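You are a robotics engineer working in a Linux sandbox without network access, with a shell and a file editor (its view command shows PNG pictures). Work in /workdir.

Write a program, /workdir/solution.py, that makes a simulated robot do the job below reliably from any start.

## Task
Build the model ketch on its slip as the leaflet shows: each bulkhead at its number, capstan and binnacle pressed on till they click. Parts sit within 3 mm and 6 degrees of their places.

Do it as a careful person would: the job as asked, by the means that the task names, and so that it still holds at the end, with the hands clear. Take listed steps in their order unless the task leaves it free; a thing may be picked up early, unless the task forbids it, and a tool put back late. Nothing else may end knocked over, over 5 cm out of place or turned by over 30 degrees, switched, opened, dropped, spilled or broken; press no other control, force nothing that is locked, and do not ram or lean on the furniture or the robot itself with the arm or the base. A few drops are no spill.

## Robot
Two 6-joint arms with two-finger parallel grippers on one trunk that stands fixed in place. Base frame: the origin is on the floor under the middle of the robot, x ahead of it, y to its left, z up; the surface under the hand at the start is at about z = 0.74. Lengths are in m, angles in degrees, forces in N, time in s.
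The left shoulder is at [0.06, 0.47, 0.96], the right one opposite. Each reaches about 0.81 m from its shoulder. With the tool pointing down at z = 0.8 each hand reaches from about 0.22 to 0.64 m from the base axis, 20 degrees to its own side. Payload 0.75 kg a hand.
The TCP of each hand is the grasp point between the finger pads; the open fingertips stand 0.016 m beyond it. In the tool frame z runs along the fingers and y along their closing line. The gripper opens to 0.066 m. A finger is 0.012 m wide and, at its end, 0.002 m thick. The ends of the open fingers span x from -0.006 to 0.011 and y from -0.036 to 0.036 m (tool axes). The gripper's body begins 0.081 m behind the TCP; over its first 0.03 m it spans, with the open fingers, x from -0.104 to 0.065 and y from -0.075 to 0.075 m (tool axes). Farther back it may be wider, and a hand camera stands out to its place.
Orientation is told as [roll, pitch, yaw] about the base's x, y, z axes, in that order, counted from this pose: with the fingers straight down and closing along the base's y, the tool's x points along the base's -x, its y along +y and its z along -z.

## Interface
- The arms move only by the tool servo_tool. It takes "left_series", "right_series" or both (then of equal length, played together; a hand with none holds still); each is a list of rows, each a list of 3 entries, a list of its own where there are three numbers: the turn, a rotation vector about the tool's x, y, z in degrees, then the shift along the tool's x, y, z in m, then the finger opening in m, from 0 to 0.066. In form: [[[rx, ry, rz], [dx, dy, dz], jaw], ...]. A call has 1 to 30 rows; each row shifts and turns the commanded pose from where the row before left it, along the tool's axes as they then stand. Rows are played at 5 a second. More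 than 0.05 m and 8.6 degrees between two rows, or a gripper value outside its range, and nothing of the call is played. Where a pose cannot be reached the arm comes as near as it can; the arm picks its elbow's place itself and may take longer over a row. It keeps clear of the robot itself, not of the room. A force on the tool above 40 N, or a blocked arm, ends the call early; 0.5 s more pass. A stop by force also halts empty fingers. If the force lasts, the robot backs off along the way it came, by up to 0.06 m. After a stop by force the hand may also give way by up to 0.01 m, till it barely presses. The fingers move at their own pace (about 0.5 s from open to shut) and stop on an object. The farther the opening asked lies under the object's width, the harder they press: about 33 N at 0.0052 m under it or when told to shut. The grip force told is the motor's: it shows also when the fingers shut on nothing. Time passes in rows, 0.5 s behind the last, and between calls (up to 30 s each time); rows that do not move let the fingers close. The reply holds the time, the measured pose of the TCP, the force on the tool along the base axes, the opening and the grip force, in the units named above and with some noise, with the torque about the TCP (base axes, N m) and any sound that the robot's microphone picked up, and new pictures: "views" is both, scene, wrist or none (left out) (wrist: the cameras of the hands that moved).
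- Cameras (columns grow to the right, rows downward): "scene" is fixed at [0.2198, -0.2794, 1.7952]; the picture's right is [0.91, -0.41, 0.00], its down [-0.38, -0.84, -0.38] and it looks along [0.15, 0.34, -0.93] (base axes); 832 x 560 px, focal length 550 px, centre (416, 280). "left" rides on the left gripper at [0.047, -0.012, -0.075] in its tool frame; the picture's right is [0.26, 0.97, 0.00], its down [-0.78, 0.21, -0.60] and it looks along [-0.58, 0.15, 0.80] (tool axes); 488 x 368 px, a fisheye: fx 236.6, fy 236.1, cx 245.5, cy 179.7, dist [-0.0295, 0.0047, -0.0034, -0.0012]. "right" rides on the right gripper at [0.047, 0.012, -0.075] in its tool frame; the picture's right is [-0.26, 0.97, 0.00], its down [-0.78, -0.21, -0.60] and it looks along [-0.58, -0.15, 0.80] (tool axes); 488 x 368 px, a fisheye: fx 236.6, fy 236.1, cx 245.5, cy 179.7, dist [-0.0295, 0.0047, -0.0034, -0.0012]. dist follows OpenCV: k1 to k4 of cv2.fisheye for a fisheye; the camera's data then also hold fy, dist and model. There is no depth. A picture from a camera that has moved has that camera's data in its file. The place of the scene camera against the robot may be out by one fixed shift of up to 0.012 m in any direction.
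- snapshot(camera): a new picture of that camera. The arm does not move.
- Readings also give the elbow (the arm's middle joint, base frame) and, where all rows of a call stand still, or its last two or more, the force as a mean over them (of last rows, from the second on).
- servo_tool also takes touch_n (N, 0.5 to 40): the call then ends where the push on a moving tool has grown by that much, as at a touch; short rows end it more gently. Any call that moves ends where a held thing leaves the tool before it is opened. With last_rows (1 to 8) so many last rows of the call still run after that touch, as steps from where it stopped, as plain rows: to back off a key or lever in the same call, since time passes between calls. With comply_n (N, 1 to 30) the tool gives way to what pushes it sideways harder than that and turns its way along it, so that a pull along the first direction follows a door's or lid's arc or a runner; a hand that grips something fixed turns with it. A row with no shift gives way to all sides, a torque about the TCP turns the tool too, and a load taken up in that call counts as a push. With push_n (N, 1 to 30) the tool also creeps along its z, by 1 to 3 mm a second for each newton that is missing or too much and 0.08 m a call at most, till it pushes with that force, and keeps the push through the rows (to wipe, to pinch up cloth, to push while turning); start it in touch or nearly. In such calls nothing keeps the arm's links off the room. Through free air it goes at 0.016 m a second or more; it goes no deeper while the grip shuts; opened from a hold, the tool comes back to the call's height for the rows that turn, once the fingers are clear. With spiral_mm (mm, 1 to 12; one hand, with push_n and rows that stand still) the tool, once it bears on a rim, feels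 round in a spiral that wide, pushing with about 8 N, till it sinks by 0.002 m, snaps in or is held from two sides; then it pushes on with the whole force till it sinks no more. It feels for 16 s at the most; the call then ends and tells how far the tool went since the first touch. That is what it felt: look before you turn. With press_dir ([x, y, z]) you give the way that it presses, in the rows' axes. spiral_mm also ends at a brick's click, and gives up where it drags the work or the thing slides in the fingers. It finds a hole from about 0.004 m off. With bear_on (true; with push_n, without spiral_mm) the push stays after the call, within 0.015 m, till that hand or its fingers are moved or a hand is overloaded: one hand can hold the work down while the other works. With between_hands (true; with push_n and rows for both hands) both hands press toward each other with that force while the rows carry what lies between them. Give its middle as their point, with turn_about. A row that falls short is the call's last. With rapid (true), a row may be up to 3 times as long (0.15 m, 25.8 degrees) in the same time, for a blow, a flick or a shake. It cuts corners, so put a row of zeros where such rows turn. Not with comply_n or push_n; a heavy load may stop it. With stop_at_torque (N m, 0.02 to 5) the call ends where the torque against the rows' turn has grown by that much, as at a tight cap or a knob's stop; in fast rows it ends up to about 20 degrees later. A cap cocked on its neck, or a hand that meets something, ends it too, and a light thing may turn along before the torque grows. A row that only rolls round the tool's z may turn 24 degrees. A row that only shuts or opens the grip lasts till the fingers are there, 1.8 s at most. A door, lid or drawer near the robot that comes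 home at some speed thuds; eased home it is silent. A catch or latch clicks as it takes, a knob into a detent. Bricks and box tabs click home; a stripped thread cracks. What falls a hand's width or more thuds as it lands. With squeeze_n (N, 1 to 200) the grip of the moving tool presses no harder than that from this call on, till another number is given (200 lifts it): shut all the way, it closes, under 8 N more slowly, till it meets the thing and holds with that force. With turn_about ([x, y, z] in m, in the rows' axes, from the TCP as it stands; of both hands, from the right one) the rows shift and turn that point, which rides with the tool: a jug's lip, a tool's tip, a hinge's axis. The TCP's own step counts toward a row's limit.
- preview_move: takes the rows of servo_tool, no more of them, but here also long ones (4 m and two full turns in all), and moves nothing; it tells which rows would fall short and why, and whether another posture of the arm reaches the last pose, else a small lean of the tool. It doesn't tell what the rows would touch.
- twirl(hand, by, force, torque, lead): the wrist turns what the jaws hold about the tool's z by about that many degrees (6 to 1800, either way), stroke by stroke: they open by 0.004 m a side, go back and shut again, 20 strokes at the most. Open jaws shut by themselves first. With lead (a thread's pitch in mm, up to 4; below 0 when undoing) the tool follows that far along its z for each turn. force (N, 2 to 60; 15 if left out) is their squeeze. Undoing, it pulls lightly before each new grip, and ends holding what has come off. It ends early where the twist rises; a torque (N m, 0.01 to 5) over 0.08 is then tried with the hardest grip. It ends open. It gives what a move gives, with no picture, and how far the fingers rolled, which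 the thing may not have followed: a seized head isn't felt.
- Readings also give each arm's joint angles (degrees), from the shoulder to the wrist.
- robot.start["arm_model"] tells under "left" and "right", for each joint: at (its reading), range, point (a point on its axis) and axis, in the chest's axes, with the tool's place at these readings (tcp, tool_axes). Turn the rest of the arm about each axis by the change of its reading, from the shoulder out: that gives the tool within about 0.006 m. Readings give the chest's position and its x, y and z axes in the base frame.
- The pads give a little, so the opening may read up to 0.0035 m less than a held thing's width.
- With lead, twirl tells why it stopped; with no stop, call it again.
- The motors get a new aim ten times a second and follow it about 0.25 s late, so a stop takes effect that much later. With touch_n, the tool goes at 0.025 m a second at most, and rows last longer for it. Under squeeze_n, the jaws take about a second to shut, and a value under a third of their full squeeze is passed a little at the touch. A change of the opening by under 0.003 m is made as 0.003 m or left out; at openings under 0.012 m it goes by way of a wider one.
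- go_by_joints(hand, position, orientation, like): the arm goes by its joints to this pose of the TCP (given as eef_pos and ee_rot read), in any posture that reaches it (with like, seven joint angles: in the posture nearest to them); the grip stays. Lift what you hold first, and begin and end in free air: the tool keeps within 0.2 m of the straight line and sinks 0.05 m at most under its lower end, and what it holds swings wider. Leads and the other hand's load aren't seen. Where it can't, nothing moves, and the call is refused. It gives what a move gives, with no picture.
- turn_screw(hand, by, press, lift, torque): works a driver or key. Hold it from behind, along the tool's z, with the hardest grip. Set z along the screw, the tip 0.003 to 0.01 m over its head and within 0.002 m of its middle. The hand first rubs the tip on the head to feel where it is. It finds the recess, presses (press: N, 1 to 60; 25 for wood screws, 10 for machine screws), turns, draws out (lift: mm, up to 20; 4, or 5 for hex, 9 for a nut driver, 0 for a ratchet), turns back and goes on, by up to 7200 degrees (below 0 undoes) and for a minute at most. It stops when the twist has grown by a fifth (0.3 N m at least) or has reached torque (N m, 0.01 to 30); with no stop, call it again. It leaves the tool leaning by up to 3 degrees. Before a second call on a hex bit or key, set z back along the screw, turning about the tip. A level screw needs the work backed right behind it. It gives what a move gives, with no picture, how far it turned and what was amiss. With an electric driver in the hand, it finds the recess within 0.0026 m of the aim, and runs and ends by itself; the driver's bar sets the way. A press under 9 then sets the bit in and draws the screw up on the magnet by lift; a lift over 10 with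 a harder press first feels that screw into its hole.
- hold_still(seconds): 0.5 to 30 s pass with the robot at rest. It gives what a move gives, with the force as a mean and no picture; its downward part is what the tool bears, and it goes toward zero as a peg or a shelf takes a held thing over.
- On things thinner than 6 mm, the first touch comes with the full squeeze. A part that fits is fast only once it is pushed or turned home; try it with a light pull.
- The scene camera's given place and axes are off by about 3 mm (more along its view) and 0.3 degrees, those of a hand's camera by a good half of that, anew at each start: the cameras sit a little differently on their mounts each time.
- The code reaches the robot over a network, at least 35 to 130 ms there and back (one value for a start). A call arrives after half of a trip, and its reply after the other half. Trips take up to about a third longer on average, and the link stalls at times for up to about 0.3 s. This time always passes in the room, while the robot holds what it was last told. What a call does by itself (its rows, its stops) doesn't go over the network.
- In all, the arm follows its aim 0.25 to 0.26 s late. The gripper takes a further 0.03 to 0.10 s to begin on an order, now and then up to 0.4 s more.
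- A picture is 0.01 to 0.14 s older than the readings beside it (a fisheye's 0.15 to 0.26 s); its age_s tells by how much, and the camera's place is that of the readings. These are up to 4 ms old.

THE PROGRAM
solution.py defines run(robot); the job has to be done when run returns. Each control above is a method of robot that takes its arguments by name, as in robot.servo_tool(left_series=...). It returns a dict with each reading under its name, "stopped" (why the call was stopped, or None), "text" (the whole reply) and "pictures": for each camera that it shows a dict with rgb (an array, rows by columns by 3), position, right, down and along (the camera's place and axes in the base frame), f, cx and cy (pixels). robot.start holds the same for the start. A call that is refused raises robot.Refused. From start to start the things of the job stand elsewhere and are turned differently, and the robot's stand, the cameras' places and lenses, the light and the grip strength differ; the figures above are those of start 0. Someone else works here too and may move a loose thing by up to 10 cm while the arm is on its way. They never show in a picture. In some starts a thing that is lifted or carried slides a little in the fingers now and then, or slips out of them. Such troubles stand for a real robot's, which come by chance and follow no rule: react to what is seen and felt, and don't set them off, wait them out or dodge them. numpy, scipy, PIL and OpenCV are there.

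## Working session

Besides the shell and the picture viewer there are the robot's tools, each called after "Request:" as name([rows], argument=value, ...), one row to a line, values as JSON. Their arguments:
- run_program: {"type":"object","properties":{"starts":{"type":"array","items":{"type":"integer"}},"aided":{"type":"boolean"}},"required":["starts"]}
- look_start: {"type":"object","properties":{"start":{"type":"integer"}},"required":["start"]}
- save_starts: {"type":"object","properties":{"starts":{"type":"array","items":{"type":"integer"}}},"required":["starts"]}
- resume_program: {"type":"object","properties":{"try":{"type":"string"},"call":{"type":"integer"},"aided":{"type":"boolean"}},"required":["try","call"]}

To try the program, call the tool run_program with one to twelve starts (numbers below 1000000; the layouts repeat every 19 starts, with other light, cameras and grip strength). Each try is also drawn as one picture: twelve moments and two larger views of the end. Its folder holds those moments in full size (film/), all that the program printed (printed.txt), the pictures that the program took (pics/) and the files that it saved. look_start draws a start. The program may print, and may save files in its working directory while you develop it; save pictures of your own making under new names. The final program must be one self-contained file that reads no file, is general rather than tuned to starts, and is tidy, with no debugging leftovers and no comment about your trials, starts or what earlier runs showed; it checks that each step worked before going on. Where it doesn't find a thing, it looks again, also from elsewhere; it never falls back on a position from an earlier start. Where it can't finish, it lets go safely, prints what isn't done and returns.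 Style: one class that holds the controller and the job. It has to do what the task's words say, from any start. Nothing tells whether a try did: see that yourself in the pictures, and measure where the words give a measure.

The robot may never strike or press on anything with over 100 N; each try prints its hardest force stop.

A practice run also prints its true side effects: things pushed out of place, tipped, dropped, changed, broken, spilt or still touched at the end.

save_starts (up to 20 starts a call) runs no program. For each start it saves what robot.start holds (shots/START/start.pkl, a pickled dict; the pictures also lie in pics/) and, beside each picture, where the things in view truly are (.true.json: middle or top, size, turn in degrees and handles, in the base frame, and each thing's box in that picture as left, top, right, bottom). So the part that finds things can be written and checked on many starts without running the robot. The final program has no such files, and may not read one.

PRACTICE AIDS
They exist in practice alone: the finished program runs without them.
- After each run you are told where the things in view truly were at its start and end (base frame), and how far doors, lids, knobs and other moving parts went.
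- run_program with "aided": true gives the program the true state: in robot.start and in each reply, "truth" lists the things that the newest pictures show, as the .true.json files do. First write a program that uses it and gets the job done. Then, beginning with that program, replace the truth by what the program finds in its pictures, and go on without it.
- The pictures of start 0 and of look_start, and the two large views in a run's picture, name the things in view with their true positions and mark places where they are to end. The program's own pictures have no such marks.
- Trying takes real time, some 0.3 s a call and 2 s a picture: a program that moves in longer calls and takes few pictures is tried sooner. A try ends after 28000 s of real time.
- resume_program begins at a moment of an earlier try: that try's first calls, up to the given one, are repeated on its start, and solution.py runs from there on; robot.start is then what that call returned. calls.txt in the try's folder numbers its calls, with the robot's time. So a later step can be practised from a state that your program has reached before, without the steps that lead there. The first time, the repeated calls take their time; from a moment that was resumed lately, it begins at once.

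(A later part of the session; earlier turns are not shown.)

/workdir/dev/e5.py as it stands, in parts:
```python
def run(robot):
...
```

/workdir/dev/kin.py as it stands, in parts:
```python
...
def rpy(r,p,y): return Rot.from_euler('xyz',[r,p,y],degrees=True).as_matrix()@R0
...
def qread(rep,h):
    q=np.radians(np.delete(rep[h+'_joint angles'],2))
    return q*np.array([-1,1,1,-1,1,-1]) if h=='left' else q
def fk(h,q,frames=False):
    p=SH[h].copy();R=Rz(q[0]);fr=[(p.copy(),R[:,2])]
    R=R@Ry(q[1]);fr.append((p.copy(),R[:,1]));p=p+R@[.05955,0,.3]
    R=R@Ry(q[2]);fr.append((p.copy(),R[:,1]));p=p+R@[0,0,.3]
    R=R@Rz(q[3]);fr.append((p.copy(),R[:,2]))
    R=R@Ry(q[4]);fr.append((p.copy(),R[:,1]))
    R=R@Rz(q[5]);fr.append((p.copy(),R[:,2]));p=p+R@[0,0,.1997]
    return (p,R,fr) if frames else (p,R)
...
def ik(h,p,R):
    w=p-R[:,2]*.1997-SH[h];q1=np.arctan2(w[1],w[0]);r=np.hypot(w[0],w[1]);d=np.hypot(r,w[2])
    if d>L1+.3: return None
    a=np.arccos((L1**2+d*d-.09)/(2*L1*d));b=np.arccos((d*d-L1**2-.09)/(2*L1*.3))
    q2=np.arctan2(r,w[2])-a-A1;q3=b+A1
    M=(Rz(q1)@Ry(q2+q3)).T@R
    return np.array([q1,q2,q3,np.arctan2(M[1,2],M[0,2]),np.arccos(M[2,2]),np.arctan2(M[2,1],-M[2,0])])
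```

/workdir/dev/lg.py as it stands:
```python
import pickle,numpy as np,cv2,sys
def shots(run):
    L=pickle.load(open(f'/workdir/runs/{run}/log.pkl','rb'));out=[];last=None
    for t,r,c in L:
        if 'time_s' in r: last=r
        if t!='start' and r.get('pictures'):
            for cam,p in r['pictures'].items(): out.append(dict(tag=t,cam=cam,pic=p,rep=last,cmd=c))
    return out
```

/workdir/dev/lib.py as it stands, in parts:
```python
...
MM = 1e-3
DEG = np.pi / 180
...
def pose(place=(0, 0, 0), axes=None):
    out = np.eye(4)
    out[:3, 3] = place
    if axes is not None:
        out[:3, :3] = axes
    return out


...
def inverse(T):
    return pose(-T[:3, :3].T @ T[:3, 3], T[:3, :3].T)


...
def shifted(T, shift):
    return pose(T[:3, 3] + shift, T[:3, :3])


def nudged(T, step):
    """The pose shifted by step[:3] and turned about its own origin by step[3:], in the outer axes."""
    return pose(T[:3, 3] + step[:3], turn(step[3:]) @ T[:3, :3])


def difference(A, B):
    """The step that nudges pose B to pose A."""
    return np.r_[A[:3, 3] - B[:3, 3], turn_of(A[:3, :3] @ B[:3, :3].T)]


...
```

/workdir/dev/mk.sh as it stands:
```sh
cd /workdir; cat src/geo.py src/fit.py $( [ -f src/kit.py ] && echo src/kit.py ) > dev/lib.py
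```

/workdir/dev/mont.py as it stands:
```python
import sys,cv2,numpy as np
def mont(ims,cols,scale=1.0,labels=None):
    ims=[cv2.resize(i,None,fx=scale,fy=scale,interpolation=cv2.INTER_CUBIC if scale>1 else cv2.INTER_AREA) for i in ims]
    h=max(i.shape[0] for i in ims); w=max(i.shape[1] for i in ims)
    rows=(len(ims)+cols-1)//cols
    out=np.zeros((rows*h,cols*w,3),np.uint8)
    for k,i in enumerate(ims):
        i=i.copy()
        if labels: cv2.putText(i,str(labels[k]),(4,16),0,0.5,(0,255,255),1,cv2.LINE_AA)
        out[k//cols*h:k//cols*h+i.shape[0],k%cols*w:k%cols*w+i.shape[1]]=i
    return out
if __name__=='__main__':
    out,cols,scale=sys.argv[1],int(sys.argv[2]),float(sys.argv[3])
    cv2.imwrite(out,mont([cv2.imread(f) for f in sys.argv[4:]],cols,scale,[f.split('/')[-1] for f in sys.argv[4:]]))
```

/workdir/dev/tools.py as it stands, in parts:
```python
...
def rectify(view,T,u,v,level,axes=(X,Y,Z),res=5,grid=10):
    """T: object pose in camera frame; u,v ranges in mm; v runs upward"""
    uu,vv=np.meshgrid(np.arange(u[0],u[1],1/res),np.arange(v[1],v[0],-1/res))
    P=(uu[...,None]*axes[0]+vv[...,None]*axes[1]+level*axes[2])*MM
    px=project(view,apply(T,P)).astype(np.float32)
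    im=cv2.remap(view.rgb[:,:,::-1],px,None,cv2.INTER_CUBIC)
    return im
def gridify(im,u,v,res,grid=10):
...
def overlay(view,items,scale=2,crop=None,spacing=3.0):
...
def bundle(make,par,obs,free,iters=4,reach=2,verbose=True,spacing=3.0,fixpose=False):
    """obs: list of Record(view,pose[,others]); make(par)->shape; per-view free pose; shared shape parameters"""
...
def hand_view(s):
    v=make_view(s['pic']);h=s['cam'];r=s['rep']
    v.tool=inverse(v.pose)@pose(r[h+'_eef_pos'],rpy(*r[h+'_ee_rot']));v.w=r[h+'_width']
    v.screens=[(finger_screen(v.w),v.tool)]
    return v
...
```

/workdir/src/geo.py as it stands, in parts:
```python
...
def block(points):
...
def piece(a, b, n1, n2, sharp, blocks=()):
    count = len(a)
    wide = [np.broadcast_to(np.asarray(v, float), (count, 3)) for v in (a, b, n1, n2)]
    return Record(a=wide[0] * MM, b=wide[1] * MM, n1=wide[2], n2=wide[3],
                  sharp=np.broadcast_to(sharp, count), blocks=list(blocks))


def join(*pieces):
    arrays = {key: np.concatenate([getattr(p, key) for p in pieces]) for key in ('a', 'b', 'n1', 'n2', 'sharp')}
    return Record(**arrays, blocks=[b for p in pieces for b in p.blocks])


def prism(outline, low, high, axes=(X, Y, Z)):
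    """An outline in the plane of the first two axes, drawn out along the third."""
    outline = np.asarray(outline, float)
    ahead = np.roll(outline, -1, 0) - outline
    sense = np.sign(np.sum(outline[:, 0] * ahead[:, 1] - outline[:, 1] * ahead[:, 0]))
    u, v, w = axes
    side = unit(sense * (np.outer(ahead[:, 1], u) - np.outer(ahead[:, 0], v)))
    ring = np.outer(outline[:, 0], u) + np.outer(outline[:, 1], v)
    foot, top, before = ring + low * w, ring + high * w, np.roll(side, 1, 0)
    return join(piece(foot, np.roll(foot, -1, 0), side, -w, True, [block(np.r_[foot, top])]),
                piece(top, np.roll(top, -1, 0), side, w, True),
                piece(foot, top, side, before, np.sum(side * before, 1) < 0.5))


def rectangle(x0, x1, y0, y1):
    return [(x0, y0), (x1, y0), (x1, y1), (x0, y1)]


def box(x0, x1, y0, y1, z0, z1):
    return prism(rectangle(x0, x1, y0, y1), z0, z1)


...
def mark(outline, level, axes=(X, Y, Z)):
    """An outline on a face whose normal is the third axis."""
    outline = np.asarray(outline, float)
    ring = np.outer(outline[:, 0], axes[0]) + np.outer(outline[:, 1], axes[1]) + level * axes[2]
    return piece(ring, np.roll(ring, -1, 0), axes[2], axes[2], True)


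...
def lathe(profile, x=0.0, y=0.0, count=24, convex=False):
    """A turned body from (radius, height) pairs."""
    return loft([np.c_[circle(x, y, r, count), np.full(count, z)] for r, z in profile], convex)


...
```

View /workdir/start0/pics/000_scene.png

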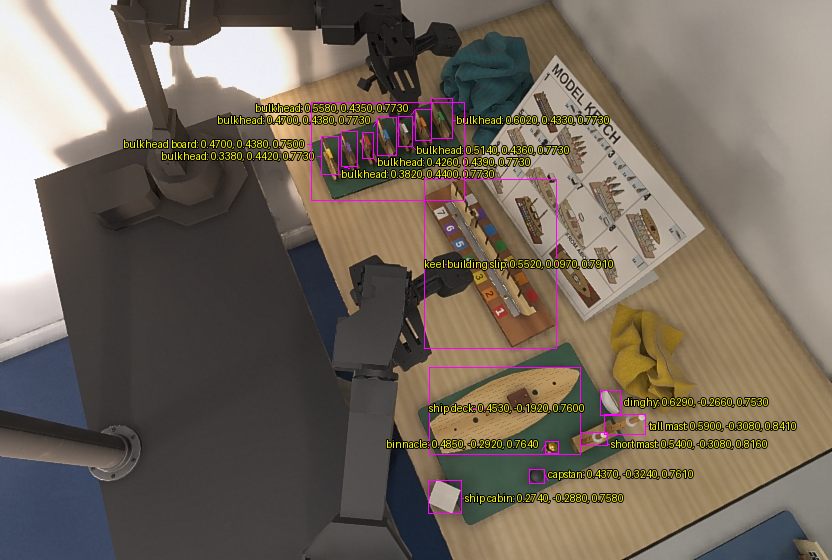

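```bash
cd /workdir; cat shots/0/pics/*scene*.true.json | head -c 7000; ls shots/0/pics
```

```text
{"time_s": 0.0, "things": [{"name": "keel building slip", "centre": [0.552, 0.097, 0.791], "size": [0.38, 0.1, 0.102], "yaw": -87.0, "tilt": 0, "foot_top_z": [0.74, 0.842], "box": [424, 179, 556, 348]}, {"name": "bulkhead", "centre": [0.426, 0.439, 0.773], "size": [0.006, 0.05, 0.05], "yaw": -2.0, "tilt": 0, "foot_top_z": [0.748, 0.798], "box": [362, 132, 373, 158]}, {"name": "bulkhead", "centre": [0.558, 0.435, 0.773], "size": [0.006, 0.08, 0.05], "yaw": -2.0, "tilt": 0, "foot_top_z": [0.748, 0.798], "box": [415, 109, 431, 140]}, {"name": "bulkhead", "centre": [0.338, 0.442, 0.773], "size": [0.006, 0.098, 0.05], "yaw": -2.0, "tilt": 0, "foot_top_z": [0.748, 0.798], "box": [321, 136, 338, 174]}, {"name": "bulkhead", "centre": [0.602, 0.433, 0.773], "size": [0.006, 0.106, 0.05], "yaw": -2.0, "tilt": 0, "foot_top_z": [0.748, 0.798], "box": [431, 98, 452, 138]}, {"name": "bulkhead", "centre": [0.47, 0.438, 0.773], "size": [0.006, 0.102, 0.05], "yaw": -2.0, "tilt": 0, "foot_top_z": [0.748, 0.798], "box": [377, 117, 396, 155]}, {"name": "bulkhead", "centre": [0.382, 0.44, 0.773], "size": [0.006, 0.09, 0.05], "yaw": -2.0, "tilt": 0, "foot_top_z": [0.748, 0.798], "box": [341, 131, 357, 166]}, {"name": "bulkhead", "centre": [0.514, 0.436, 0.773], "size": [0.006, 0.07, 0.05], "yaw": -2.0, "tilt": 0, "foot_top_z": [0.748, 0.798], "box": [398, 116, 412, 146]}, {"name": "ship deck", "centre": [0.453, -0.192, 0.76], "size": [0.304, 0.106, 0.024], "yaw": 0.0, "tilt": 0, "foot_top_z": [0.748, 0.772], "box": [429, 367, 580, 454]}, {"name": "ship cabin", "centre": [0.274, -0.288, 0.758], "size": [0.045, 0.041, 0.026], "yaw": -47.0, "tilt": 11, "foot_top_z": [0.74, 0.777], "box": [428, 480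, 461, 513]}, {"name": "dinghy", "centre": [0.629, -0.266, 0.753], "size": [0.047, 0.025, 0.016], "yaw": -90.0, "tilt": 25, "foot_top_z": [0.74, 0.766], "box": [600, 390, 620, 415]}, {"name": "short mast", "centre": [0.54, -0.308, 0.816], "size": [0.017, 0.017, 0.136], "yaw": -90.0, "tilt": 0, "foot_top_z": [0.748, 0.884], "box": [580, 432, 607, 445]}, {"name": "tall mast", "centre": [0.59, -0.308, 0.841], "size": [0.017, 0.017, 0.186], "yaw": -90.0, "tilt": 0, "foot_top_z": [0.748, 0.934], "box": [604, 414, 645, 434]}, {"name": "capstan", "centre": [0.437, -0.324, 0.761], "size": [0.022, 0.022, 0.026], "yaw": -90.0, "tilt": 0, "foot_top_z": [0.748, 0.774], "box": [529, 469, 544, 483]}, {"name": "binnacle", "centre": [0.485, -0.292, 0.764], "size": [0.018, 0.018, 0.032], "yaw": -90.0, "tilt": 0, "foot_top_z": [0.748, 0.78], "box": [545, 441, 558, 453]}, {"name": "bulkhead board", "centre": [0.47, 0.438, 0.75], "size": [0.16, 0.32, 0.021], "yaw": -92.0, "tilt": 0, "foot_top_z": [0.74, 0.761], "box": [311, 102, 464, 200]}]}000_left.json
000_left.png
000_left.true.json
000_right.json
000_right.png
000_right.true.json
000_scene.json
000_scene.png
000_scene.true.json
```

```bash
cd /workdir; ls v pics; for r in runs/*; do echo $r; ls $r | tr '\n' ' '; ls $r/pics | wc -l; done; cat dev/e1.py; cat dev/e2.py
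```

```text
pics:

v:
a.png
b.png
c.png
list.txt
m0.png
m1.png
m2.png
m3.png
m4.png
runs/002_start0
calls.txt film film.png log.pkl pics printed.txt solution.py 40
runs/004_start0
calls.txt film film.png log.pkl pics printed.txt solution.py 6
runs/004_start19
film film.png pics printed.txt solution.py 6
runs/005_start0
calls.txt film film.png log.pkl pics printed.txt solution.py 50
runs/005_start7
calls.txt film film.png log.pkl pics printed.txt solution.py 130
runs/006_start0
calls.txt film film.png log.pkl pics printed.txt solution.py 36
runs/007_start0
calls.txt film film.png log.pkl pics printed.txt solution.py 20
def run(robot):
    x=X(robot); print(os.getcwd(), [m for m in dir(robot) if not m.startswith('_')])
    t0=time.time()
    r=x.go('right',[0.33,-0.25,0.95],rpy(0,0,0)); print(r['text']); print(r.keys())
    r=x.snap('right'); print(r['text']); print(r.keys()); print(r.get('truth'))
    # leaflet
    x.go('left',[0.58,0.18,0.93],rpy(0,-10,0),still=2); x.snap('left','leaf')
    x.go('left',[0.58,0.03,0.93],rpy(0,-10,0),still=2); x.snap('left','leaf')
    # slip
    for y in(0.0,0.1,0.2):
        x.go('left',[0.53,y,0.865],rpy(0,0,0),still=2); x.snap('left','slip')
    x.go('left',[0.45,0.1,0.9],rpy(0,0,0))
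    x.go('left',[0.50,0.1,0.83],rpy(0,-30,0),still=2); x.snap('left','slipside')
    x.go('left',[0.45,0.1,0.9],rpy(0,0,0))
    x.go('left',[0.55,0.1,0.88],rpy(0,0,-80),still=2); x.snap('left','slipend')
    x.go('left',[0.45,0.44,0.92],rpy(0,0,0))
    x.go('left',[0.34,0.44,0.83],rpy(0,0,0),still=2); x.snap('left','rack')
    x.go('left',[0.34,0.44,0.86],rpy(0,0,0))
    x.go('left',[0.47,0.44,0.84],rpy(0,0,-90),still=2); x.snap('left','rack')
    x.go('left',[0.40,0.44,0.95],rpy(0,0,0))
    for p in([0.36,-0.19,0.82],[0.5,-0.19,0.82],[0.44,-0.32,0.82],[0.43,-0.31,0.80],[0.275,-0.29,0.81]):
        x.go('right',p,rpy(0,0,0),still=2); x.snap('right','parts')
    x.go('right',[0.4,-0.25,0.97],rpy(0,0,0))
    x.go('right',[0.54,-0.308,0.96],rpy(0,0,0),still=2); x.snap('right','masts')
    x.go('right',[0.3,-0.45,1.0],rpy(0,0,0))
    x.snap('scene')
    x.save(); print(time.time()-t0)
def run(robot):
    x=X(robot)
    x.go('right',[0.3,-0.45,1.0],rpy(0,0,0))
    p=np.array([0.42,0.10,0.90]);R=rpy(0,0,0)
    x.go('left',p,R)
    for i in range(3): x.go('left',p,R,still=4,tag='still')
    for ax in (2,0,1):
        for d in [1]*10+[-1]*20+[1]*10:
            p=p.copy();p[ax]+=0.002*d
            x.go('left',p,R,tag=f'ax{ax}')
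    x.save()
```

```bash
cd /workdir; cat > /tmp/a.py <<'E'
import sys; sys.path.insert(0,'/workdir/dev')
from tools import *
S=shots('002_start0')
for i,s in enumerate(S): print(i,s['tag'],s['cam'])
ims=[S[i]['pic']['rgb'][:,:,::-1] for i in (1,2)]
cv2.imwrite('/workdir/v/a.png',mont(ims,2,2.0))
E
python /tmp/a.py
```

```text
0 :right right
1 leaf:left left
2 leaf:left left
3 slip:left left
4 slip:left left
5 slip:left left
6 slipside:left left
7 slipend:left left
8 rack:left left
9 rack:left left
10 parts:right right
11 parts:right right
12 parts:right right
13 parts:right right
14 parts:right right
15 masts:right right
16 :scene scene
```

View /workdir/v/a.png

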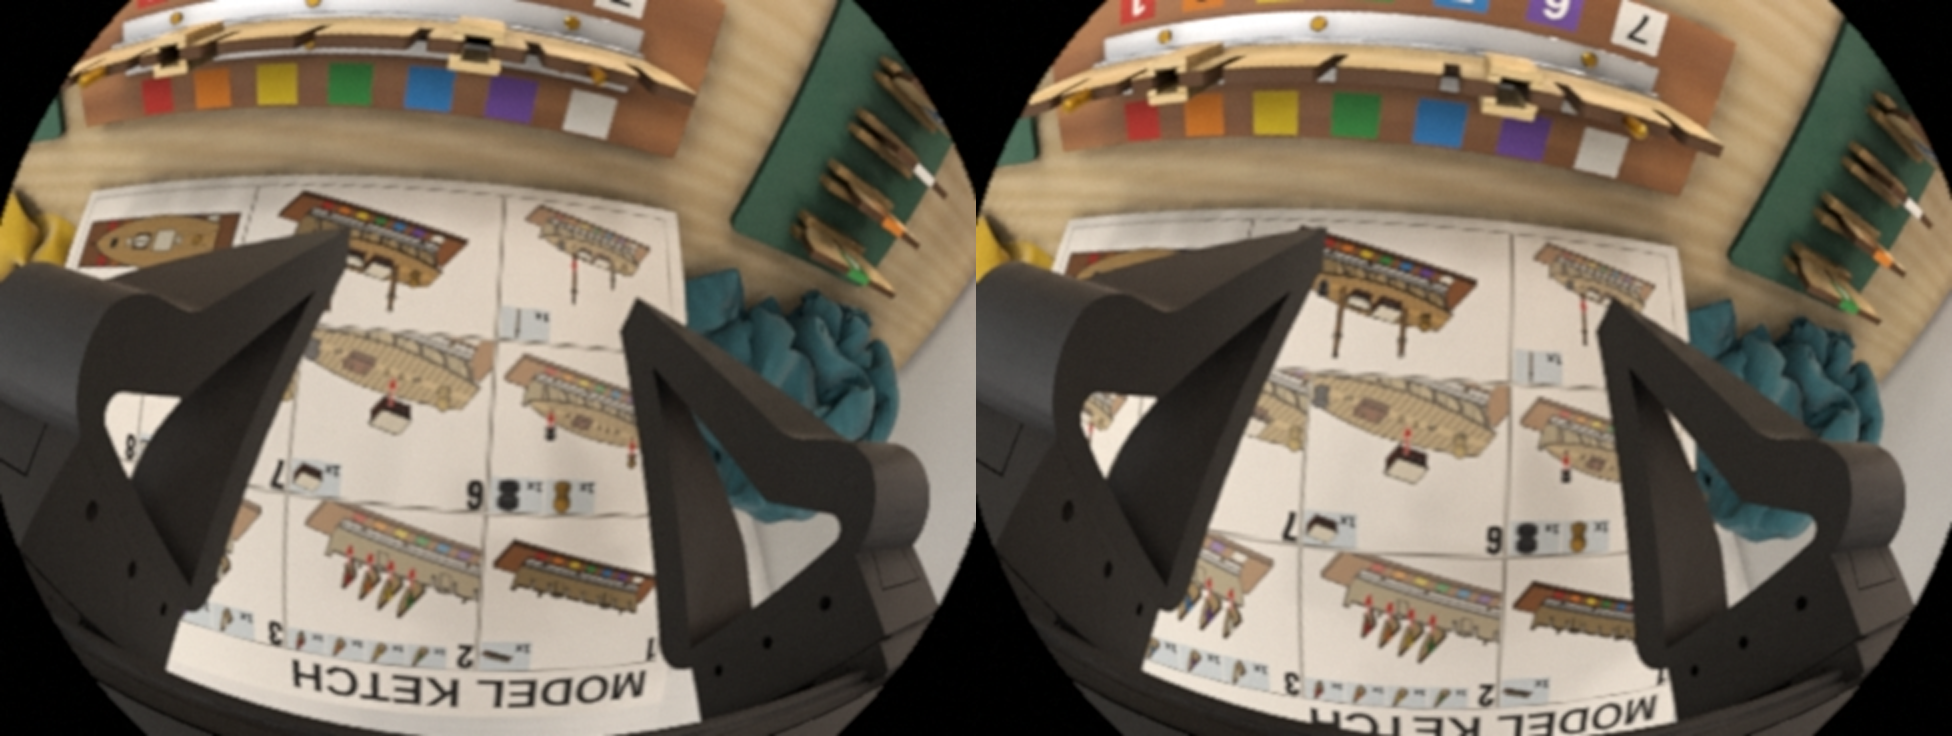

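```bash
cd /workdir; cat > /tmp/a.py <<'E'
import sys; sys.path.insert(0,'/workdir/dev')
from tools import *
obs=pickle.load(open('/workdir/dev/obs_slip.pkl','rb'))
o={(x.run[-1],x.i):x for x in obs}
def R(k,u): return gridify(rectify(o[k].view,o[k].pose,u,(0,110),3,axes=(X,Z,-Y),res=5),u,(0,110),5)
cv2.imwrite('/workdir/v/a.png',np.vstack([np.hstack([R(('0',6),(-175,-15)),R(('0',21),(10,170))]),np.hstack([R(('0',11),(-175,-15)),R(('0',19),(10,170))])]))
E
python /tmp/a.py
```

```text
(no output)
```

View /workdir/v/a.png

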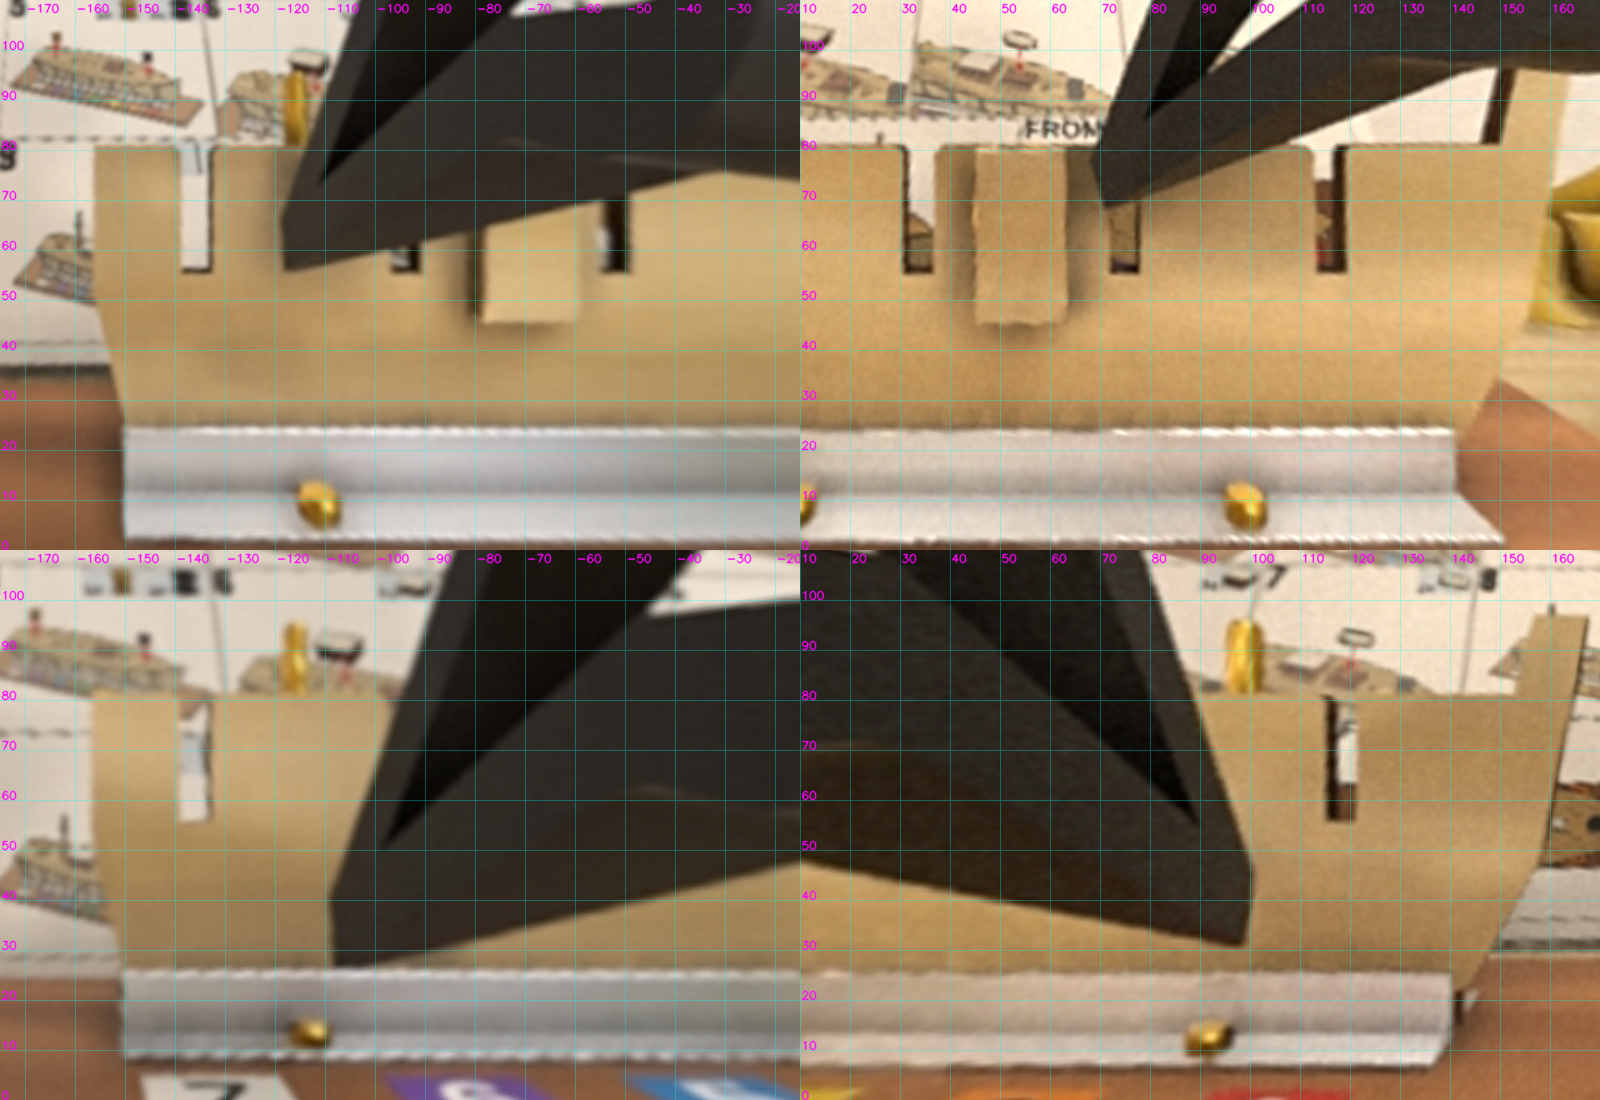

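```bash
cd /workdir; python - <<'E'
import re
s=open('src/geo.py').read()
s=s.replace('''def prism(outline, low, high, axes=(X, Y, Z)):
    """An outline in the plane of the first two axes, drawn out along the third."""''','''def prism(outline, low, high, axes=(X, Y, Z), parts=None):
    """An outline in the plane of the first two axes, drawn out along the third; parts are convex outlines that fill it."""''')
s=s.replace('''    return join(piece(foot, np.roll(foot, -1, 0), side, -w, True, [block(np.r_[foot, top])]),''','''    blocks = [block([x * u + y * v + z * w for x, y in part for z in (low, high)]) for part in parts or [outline]]
    return join(piece(foot, np.roll(foot, -1, 0), side, -w, True, blocks),''')
open('src/geo.py','w').write(s)
E
sh dev/mk.sh
cat > dev/c4.py <<'E'
from tools import *
def slip1(p):
    ps=[box(-p['L'],p['L'],-p['W'],p['W'],0,p['h'])]
    for k in range(7):
        x=p['x4']+42*(3-k)
        for s in(-1,1): ps.append(mark(rectangle(x-p['w'],x+p['w'],s*p['y']-p['w'],s*p['y']+p['w']),p['h']))
    top,low,g,t=p['top'],p['low'],p['g'],p['t']
    xs=[p['s4']+p['sp']*(3-k) for k in range(7)]
    body=[(p['st'],low),(p['st'],50),(p['st2'],12),(137,12),(p['b1'],46),(p['b1']+1.2,low)]
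    out=body[:5]+[(p['b2'],p['bt']),(p['b3'],p['bt']),(p['b4'],top)]
    for x in xs: out+=[(x+g+1.2,top),(x+g,top-2.5),(x+g,low),(x-g,low),(x-g,top-2.5),(x-g-1.2,top)]
    out+=[(p['st'],top)]
    ends=[p['b4']+g]+xs+[p['st']-g]
    parts=[body,[(p['b4'],low),(p['b1']+1.2,low),(p['b2'],p['bt']),(p['b3'],p['bt']),(p['b4'],top)]]+[rectangle(a+g+.3,b-g-.3,low,top) for a,b in zip(ends[1:],ends)]
    ps.append(prism(out[1:],-t,t,(X,Z,-Y),parts))
    for s in(-1,1):
        ps.append(box(p['r0'],p['r1'],s*t,s*p['ry'],p['h'],p['rz']))
        ps.append(box(p['r0'],p['r1'],s*t,s*p['fy'],p['h'],p['fz']))
        for x in(p['m1'],p['m2']): ps.append(box(x-p['cl'],x+p['cl'],s*p['ci'],s*p['co'],p['cz'],top))
    for x in(p['p1'],p['p2']): ps.append(lathe([(p['pr'],top),(p['pr'],p['pz']-3),(p['pr2'],p['pz'])],x,0,12,True))
    return join(*ps)
if __name__=='__main__':
    par=dict(L=190.,W=50.,h=12.,x4=-10.,w=12.2,y=35.7,top=80.3,low=55.5,g=3.,t=3.,s4=-10.,sp=42.,st=-156.,st2=-147.,b1=156.,b2=164.,b3=154.,b4=150.,bt=96.,
         r0=-150.,r1=140.,ry=5.,rz=25.,fy=18.,fz=14.,m1=53.,m2=-73.,cl=9.,ci=4.5,co=7.5,cz=48.,p1=95.,p2=-115.,pr=2.5,pr2=1.5,pz=96.)
    obs=pickle.load(open('/workdir/dev/obs_slip.pkl','rb'))
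    for o in obs: o.view=hand_view(o.s)
    free=[k for k in par if k not in('x4',)]
    par=bundle(slip1,par,obs,free,iters=4,reach=3)
    par=bundle(slip1,par,obs,free,iters=4,reach=2)
    pickle.dump((par,obs),open('/workdir/dev/obs_slip2.pkl','wb'))
    o={(x.run[-1],x.i):x for x in obs};sh=slip1(par)
    cv2.imwrite('/workdir/v/a.png',mont([overlay(o[k].view,[(sh,o[k].pose)],2) for k in (('7',2),('7',20),('0',21),('0',6))],2))
E
cd dev; time python c4.py
```

```text
rms 0.323 n 21631 L=189.55(0.03) W=50.13(0.01) h=11.54(0.02) w=12.13(0.01) y=35.87(0.01) top=80.92(0.03) low=55.29(0.04) g=3.05(0.01) t=2.92(0.01) s4=-10.25(0.01) sp=41.98(0.01) st=-156.96(0.03) st2=-146.70(0.10) b1=155.31(0.05) b2=165.92(0.08) b3=153.44(0.17) b4=149.03(0.14) bt=97.22(0.10) r0=-150.86(0.03) r1=139.70(0.04) ry=4.31(0.03) rz=24.70(0.03) fy=18.08(0.01) fz=13.01(0.03) m1=52.86(0.02) m2=-73.17(0.02) cl=8.87(0.01) ci=3.18(0.03) co=8.72(0.01) cz=47.58(0.03) p1=93.97(0.04) p2=-115.34(0.03) pr=2.44(0.02) pr2=1.38(0.04) pz=96.10(0.08)
rms 0.243 n 21343 L=189.56(0.03) W=50.18(0.01) h=11.43(0.02) w=12.14(0.01) y=35.91(0.01) top=81.03(0.03) low=55.21(0.06) g=3.07(0.01) t=2.91(0.01) s4=-10.09(0.01) sp=42.01(0.01) st=-157.02(0.03) st2=-146.92(0.12) b1=155.53(0.05) b2=166.20(0.07) b3=153.17(0.18) b4=149.07(0.15) bt=97.22(0.09) r0=-150.95(0.03) r1=139.65(0.04) ry=3.97(0.03) rz=24.55(0.03) fy=18.10(0.01) fz=12.84(0.04) m1=52.93(0.02) m2=-73.09(0.02) cl=8.86(0.01) ci=2.86(0.01) co=8.79(0.01) cz=47.44(0.03) p1=93.97(0.04) p2=-115.31(0.04) pr=2.48(0.02) pr2=1.33(0.06) pz=96.32(0.09)
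real	0m16.260s
user	0m15.687s
sys	0m1.673s
```

View /workdir/v/a.png

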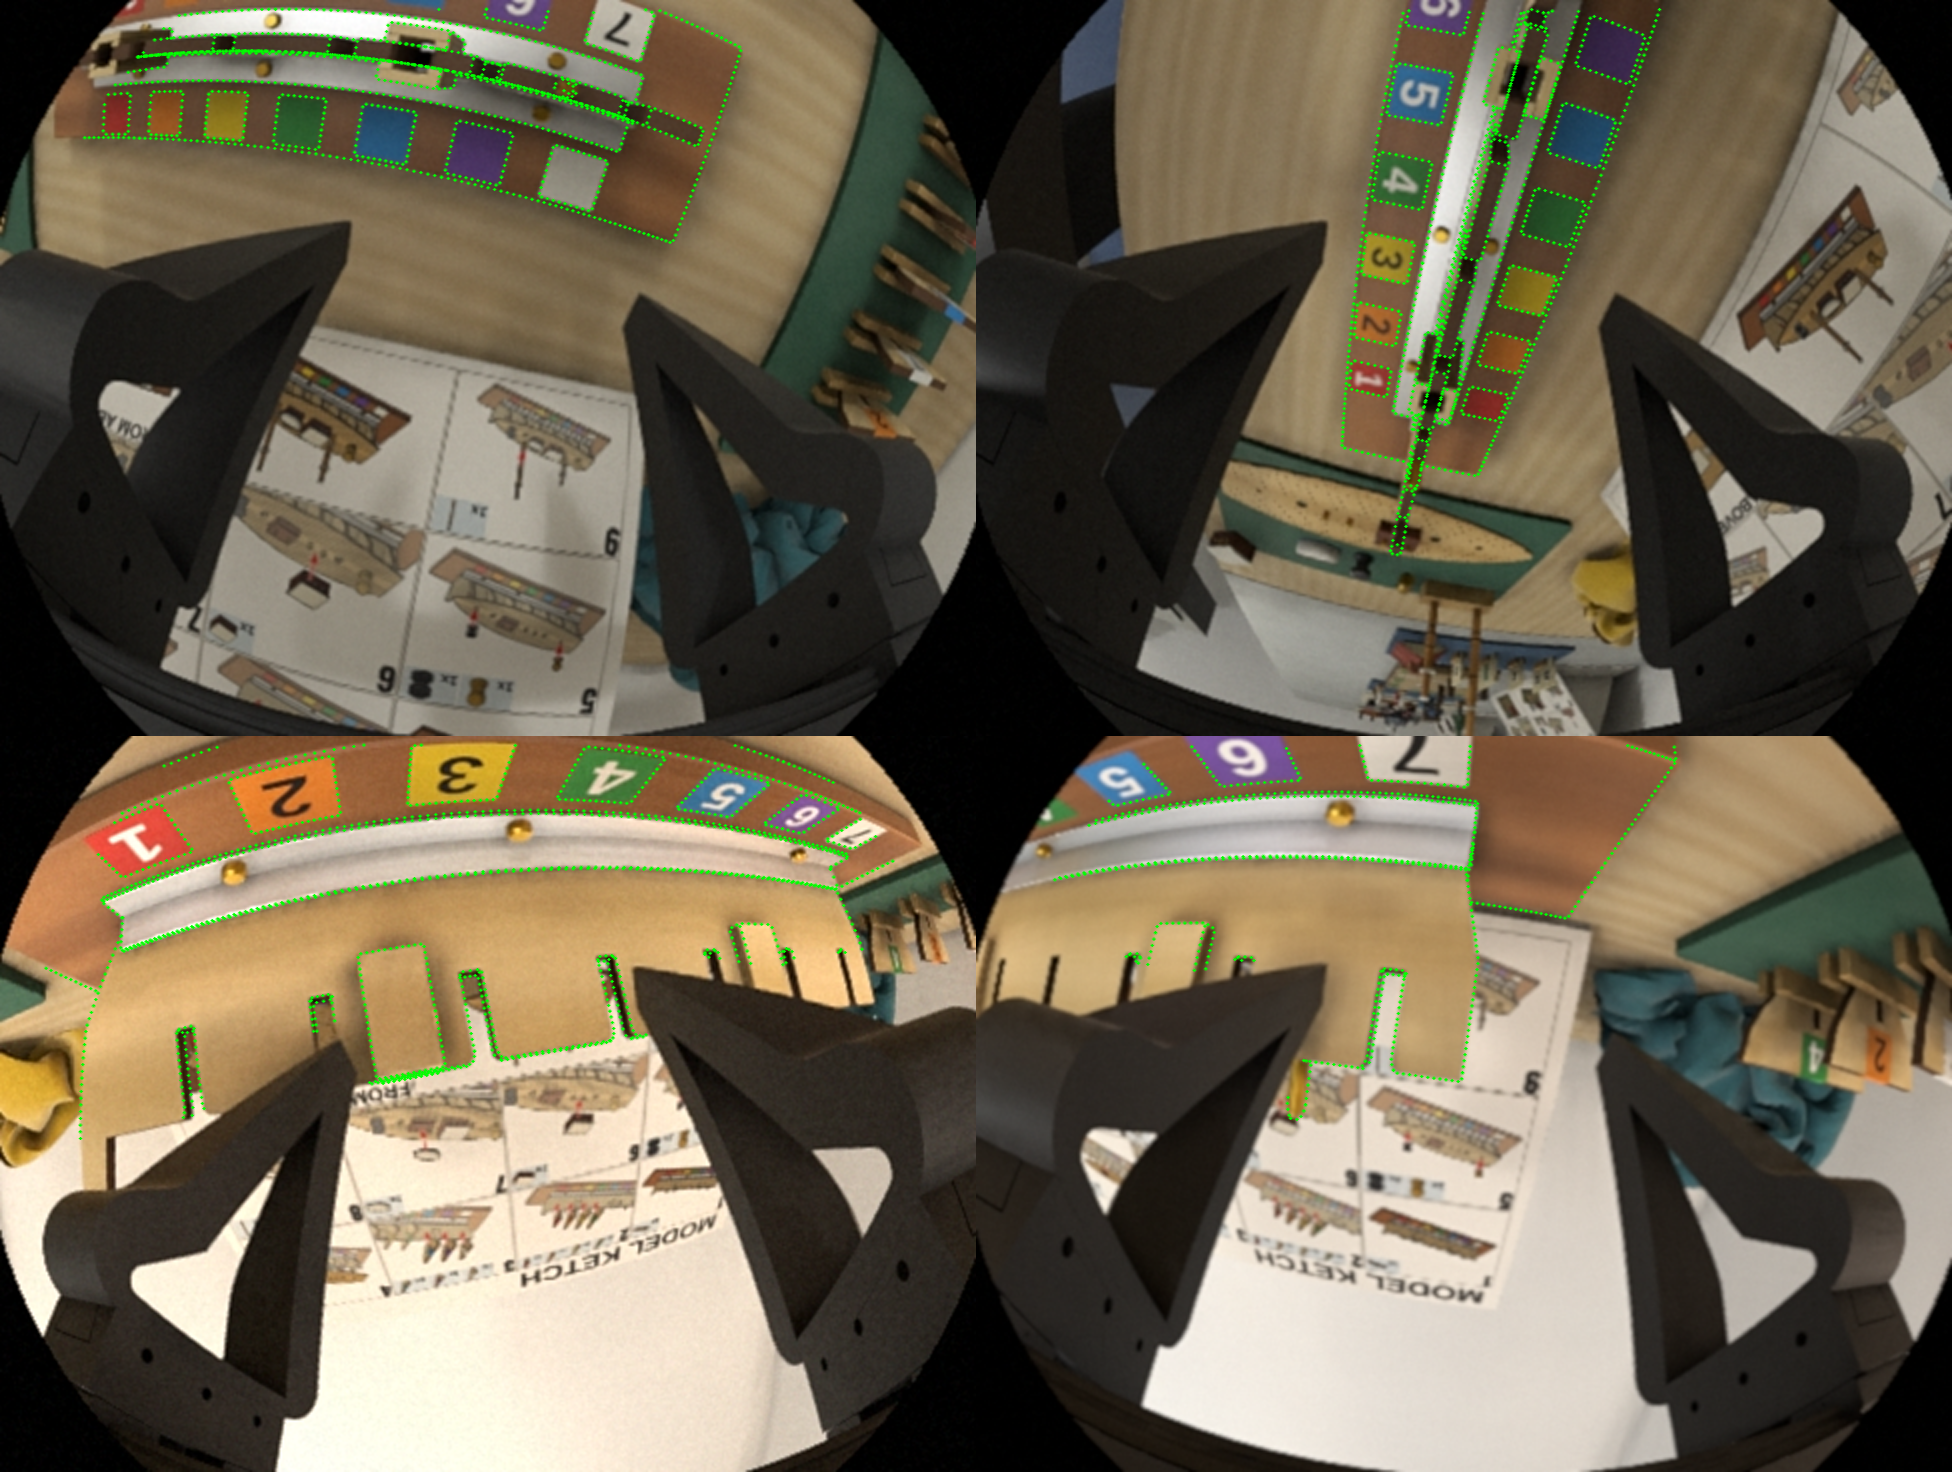

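```bash
cd /workdir; cat > dev/c5.py <<'E'
from tools import *
from kin import *
from scipy.optimize import least_squares
par,obs=pickle.load(open('/workdir/dev/obs_slip2.pkl','rb'))
def torque(h,q):
    p,R,fr=fk(h,q,True)
    masses=[((fr[1][0]+fr[2][0])/2,0.8,2),((fr[2][0]*0.6+fr[3][0]*0.4),0.74,3),(fr[3][0]+R[:,2]*0.03,0.12,5),(p-R[:,2]*.11,0.65,6)]
    return np.array([sum(np.cross(c-o,[0,0,-9.81*m])@a for c,m,n in masses if j<n) for j,(o,a) in enumerate(fr)])
for run,h in(('005_start7','left'),('005_start0','left'),('005_start0','right')):
    O=[o for o in obs if o.run==run and o.s['cam']==h]
    for o in O:
        o.q=qread(o.s['rep'],h);T=pose(o.s['rep'][h+'_eef_pos'],rpy(*o.s['rep'][h+'_ee_rot']));o.mount=inverse(T)@o.view.told
        o.tau=torque(h,o.q);o.T=T
    M=O[0].mount
    for o in O:
        t=o.view.told@inverse(M);o.q=ik(h,t[:3,3],t[:3,:3])
    print(run,h,'mount spread',np.std([difference(o.mount,M) for o in O],0)*[1e3,1e3,1e3,57,57,57])
    for name,use in(('off+mount',(1,0,0)),('+sag',(1,1,0)),('+sag+scale',(1,1,1))):
        def res(x,show=False):
            W=nudged(shifted(O[0].world,Z*4.6*MM),np.r_[x[0:2]*MM,0,0,0,x[2]*DEG]);out=[]
            for o in O:
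                p,R=fk(h,o.q+DEG*(x[3:9]+use[1]*x[15:21]*o.tau+use[2]*x[21:27]*(o.q-O[0].q)))
                C=pose(p,R)@nudged(M,np.r_[x[9:12]*MM,x[12:15]*DEG])
                d=difference(W@inverse(o.pose),C);out.append(np.r_[d[:3]/MM,d[3:]/DEG])
            out=np.array(out)
            if show: return out
            return np.r_[(out/[.4,.4,.4,.15,.15,.15]).ravel(),x[:3]/.4,x[3:9]/2,x[9:12]/1.5,x[12:15]/.5,x[15:21]/1,x[21:27]/1.]
        r=least_squares(res,np.zeros(27));e=res(r.x,True)
        print(name,'rms',e.std(0),'\n  slip',r.x[:3],'off',r.x[3:9],'mount',r.x[9:15],'\n  sag',r.x[15:21],'scale',r.x[21:27])
        if name=='+sag' and run[-1]=='7':
            for o,d in zip(O,e): print(o.i,(o.q/DEG).round(0),o.tau.round(2),d.round(2))
E
cd dev; python c5.py
```

```text
005_start7 left mount spread [0.395 0.509 0.148 0.046 0.038 0.026]
off+mount rms [0.379 0.483 0.373 0.073 0.076 0.096] 
  slip [ 0.714 -0.909  0.806] off [ 1.94  -0.824  0.262 -4.808  0.376  2.711] mount [0.92  0.256 1.525 0.176 0.021 0.124] 
  sag [0. 0. 0. 0. 0. 0.] scale [0. 0. 0. 0. 0. 0.]
+sag rms [0.37  0.476 0.377 0.076 0.074 0.093] 
  slip [ 0.734 -0.927  0.776] off [ 1.932 -0.498 -0.168 -4.811  0.259  2.74 ] mount [0.926 0.239 0.708 0.18  0.023 0.127] 
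  sag [-0.    -0.038  0.164  0.276  0.055  0.   ] scale [0. 0. 0. 0. 0. 0.]
1 [-27.  25.  91.  -0.  64. -27.] [ 0.    6.2   2.83  0.   -0.    0.  ] [-0.11  0.3  -1.1  -0.06  0.08 -0.12]
2 [-34.  32.  79.  -0.  69. -34.] [ 0.    6.84  2.93  0.    0.   -0.  ] [ 0.04 -0.09 -0.42  0.07  0.07 -0.09]
3 [-40.  39.  67.  -0.  74. -40.] [ 0.    7.41  3.02  0.    0.   -0.  ] [-0.25 -0.1  -0.57  0.02  0.05 -0.02]
4 [-43.  47.  51.  -0.  81. -43.] [ 0.    7.98  3.11  0.    0.   -0.  ] [-0.22 -0.   -0.47  0.03  0.01  0.1 ]
5 [-44.  52.  43.  -7.  79. -43.] [ 0.    8.31  3.2   0.07  0.07 -0.  ] [-0.26  0.2  -0.45  0.02  0.05  0.15]
6 [-30.  21. 101.  -0.  60. -30.] [ 0.    5.71  2.67  0.   -0.01  0.  ] [ 0.18  0.14 -0.27 -0.03  0.16 -0.2 ]
7 [-38.  25.  92.  -0.  63. -38.] [ 0.    6.19  2.82  0.    0.   -0.  ] [ 0.03 -0.17  0.08 -0.02  0.   -0.15]
8 [-43.  32.  79.  -0.  69. -43.] [ 0.    6.85  2.93  0.    0.   -0.  ] [-0.27 -0.24  0.27 -0.03 -0.03 -0.08]
9 [-47.  40.  66.   0.  75. -47.] [0.   7.46 3.03 0.   0.   0.  ] [-0.26 -0.25  0.03  0.02 -0.04 -0.03]
10 [-48.  42.  62.  -7.  69. -46.] [0.   7.7  3.12 0.07 0.07 0.  ] [-0.14  0.   -0.11 -0.02 -0.04  0.01]
11 [-51.  53.  42.  -6.  77. -50.] [ 0.    8.36  3.21  0.06  0.08 -0.  ] [-0.48 -0.18 -0.16  0.01 -0.1   0.16]
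12 [-29.  19.  92.  -1.  71. -28.] [ 0.    5.8   2.93  0.01 -0.01  0.  ] [ 0.8   0.49 -0.32 -0.02  0.1  -0.06]
13 [-36.  24.  81.  -0.  75. -36.] [ 0.    6.34  3.03  0.    0.   -0.  ] [ 0.43  0.64  0.26 -0.09 -0.01 -0.03]
14 [-42.  32.  68.  -0.  80. -41.] [ 0.    7.02  3.1   0.    0.   -0.  ] [ 0.55  1.43 -0.02 -0.23 -0.01  0.03]
15 [-45.  40.  53.  -0.  87. -45.] [ 0.    7.63  3.14  0.    0.   -0.  ] [ 0.26  0.68  0.22 -0.11 -0.07  0.13]
16 [-47.  44.  47.  -6.  82. -46.] [ 0.    7.91  3.21  0.07  0.07 -0.  ] [-0.07  0.77  0.41 -0.11 -0.07  0.15]
17 [-36.  26.  92.  -0.  64.   9.] [ 0.    6.2   2.78  0.   -0.02  0.  ] [-0.47 -0.5   0.31  0.08 -0.04 -0.02]
18 [-44.  34.  74.  -0.  72.   1.] [ 0.    7.04  2.99  0.    0.   -0.  ] [-0.35 -0.4   0.04  0.01 -0.09  0.03]
19 [-37.  25.  92.   0.  64.  53.] [ 0.    6.21  2.78 -0.   -0.02  0.  ] [-0.59 -0.32  0.08  0.01 -0.03  0.01]
20 [-45.  34.  74.   0.  72.  45.] [ 0.    7.07  2.99 -0.    0.    0.  ] [-0.6   0.32 -0.1  -0.17 -0.11  0.08]
21 [-37.  25.  92.  -0.  64.  93.] [ 0.    6.21  2.78  0.   -0.01 -0.  ] [-0.07 -0.08  0.22 -0.01  0.04 -0.05]
22 [-45.  34.  74.   0.  72.  85.] [ 0.    7.09  2.99 -0.    0.    0.  ] [-0.08 -0.44  0.57  0.09  0.01  0.  ]
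23 [-36.  25.  92.  -0.  64. -81.] [ 0.    6.19  2.79  0.   -0.01 -0.  ] [ 0.09  0.2   0.19 -0.07  0.09 -0.09]
24 [-45.  34.  75.  -0.  71. -89.] [ 0.    7.02  2.98  0.    0.   -0.  ] [ 0.06 -0.66  0.55  0.05 -0.02  0.02]
25 [ -37.   25.   92.   -0.   64. -116.] [ 0.    6.21  2.77  0.   -0.01 -0.  ] [ 0.25 -0.06  0.15 -0.05  0.16  0.01]
26 [ -45.   34.   75.   -0.   71. -125.] [0.   7.04 2.99 0.   0.   0.  ] [ 0.79 -0.74  0.37  0.09  0.11  0.09]
+sag+scale rms [0.32  0.472 0.368 0.07  0.067 0.106] 
  slip [ 0.437 -0.582  0.617] off [ 2.013  1.113  0.187 -4.815  0.237  2.917] mount [0.917 0.171 0.488 0.175 0.028 0.145] 
  sag [ 0.    -0.296  0.051  0.01  -0.282  0.   ] scale [ 0.245  0.806 -0.464 -0.027 -0.493  0.009]
005_start0 left mount spread [0.205 0.184 0.151 0.041 0.041 0.021]
off+mount rms [1.669 0.849 2.053 0.254 0.984 0.333] 
  slip [-0.69   0.455  0.569] off [0.276 0.225 0.193 1.745 0.382 2.079] mount [-0.625 -3.845 -5.635  0.547  0.874  0.497] 
  sag [0. 0. 0. 0. 0. 0.] scale [0. 0. 0. 0. 0. 0.]
+sag rms [1.695 0.831 2.054 0.282 0.956 0.317] 
  slip [-0.665  0.436  0.574] off [ 0.242  0.455 -0.022  1.924  0.233  1.685] mount [-0.121 -3.303 -6.201  0.437  1.282  0.41 ] 
  sag [-0.    -0.019  0.05  -1.706 -1.148  0.   ] scale [0. 0. 0. 0. 0. 0.]
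+sag+scale rms [1.572 0.717 2.106 0.19  0.931 0.35 ] 
  slip [-0.21   0.062  0.849] off [-0.361  0.504 -2.055  1.043  0.755  1.958] mount [-1.257 -0.97  -6.208  0.183  1.11   0.242] 
  sag [-0.     0.015  0.72  -3.056  0.161 -0.   ] scale [-1.115  0.577  1.293 -0.318 -0.714 -0.515]
005_start0 right mount spread [0.142 0.073 0.072 0.038 0.027 0.029]
off+mount rms [0.897 0.489 0.845 0.157 0.518 0.132] 
  slip [-0.082 -0.117  0.206] off [-0.451 -0.378  0.689  2.186 -1.53  -4.501] mount [ 1.866  1.438 -1.04  -0.067  0.103 -0.369] 
  sag [0. 0. 0. 0. 0. 0.] scale [0. 0. 0. 0. 0. 0.]
+sag rms [0.802 0.554 0.582 0.157 0.521 0.143] 
  slip [-0.081 -0.125  0.29 ] off [-0.453  1.    -0.179  1.873 -1.425 -4.451] mount [ 0.976  1.487 -1.688 -0.255  0.017 -0.391] 
  sag [-0.    -0.156  0.281  1.279 -0.22   0.   ] scale [0. 0. 0. 0. 0. 0.]
+sag+scale rms [0.9   0.447 0.562 0.201 0.421 0.061] 
  slip [-0.109 -0.153  0.252] off [-0.482  1.178 -1.002  2.245 -1.565 -4.627] mount [ 0.418  1.66  -0.89  -0.107 -0.29  -0.431] 
  sag [-0.    -0.2    0.637  1.751 -0.491  0.   ] scale [ 0.111  0.235  0.356 -0.041  1.626 -0.389]
```

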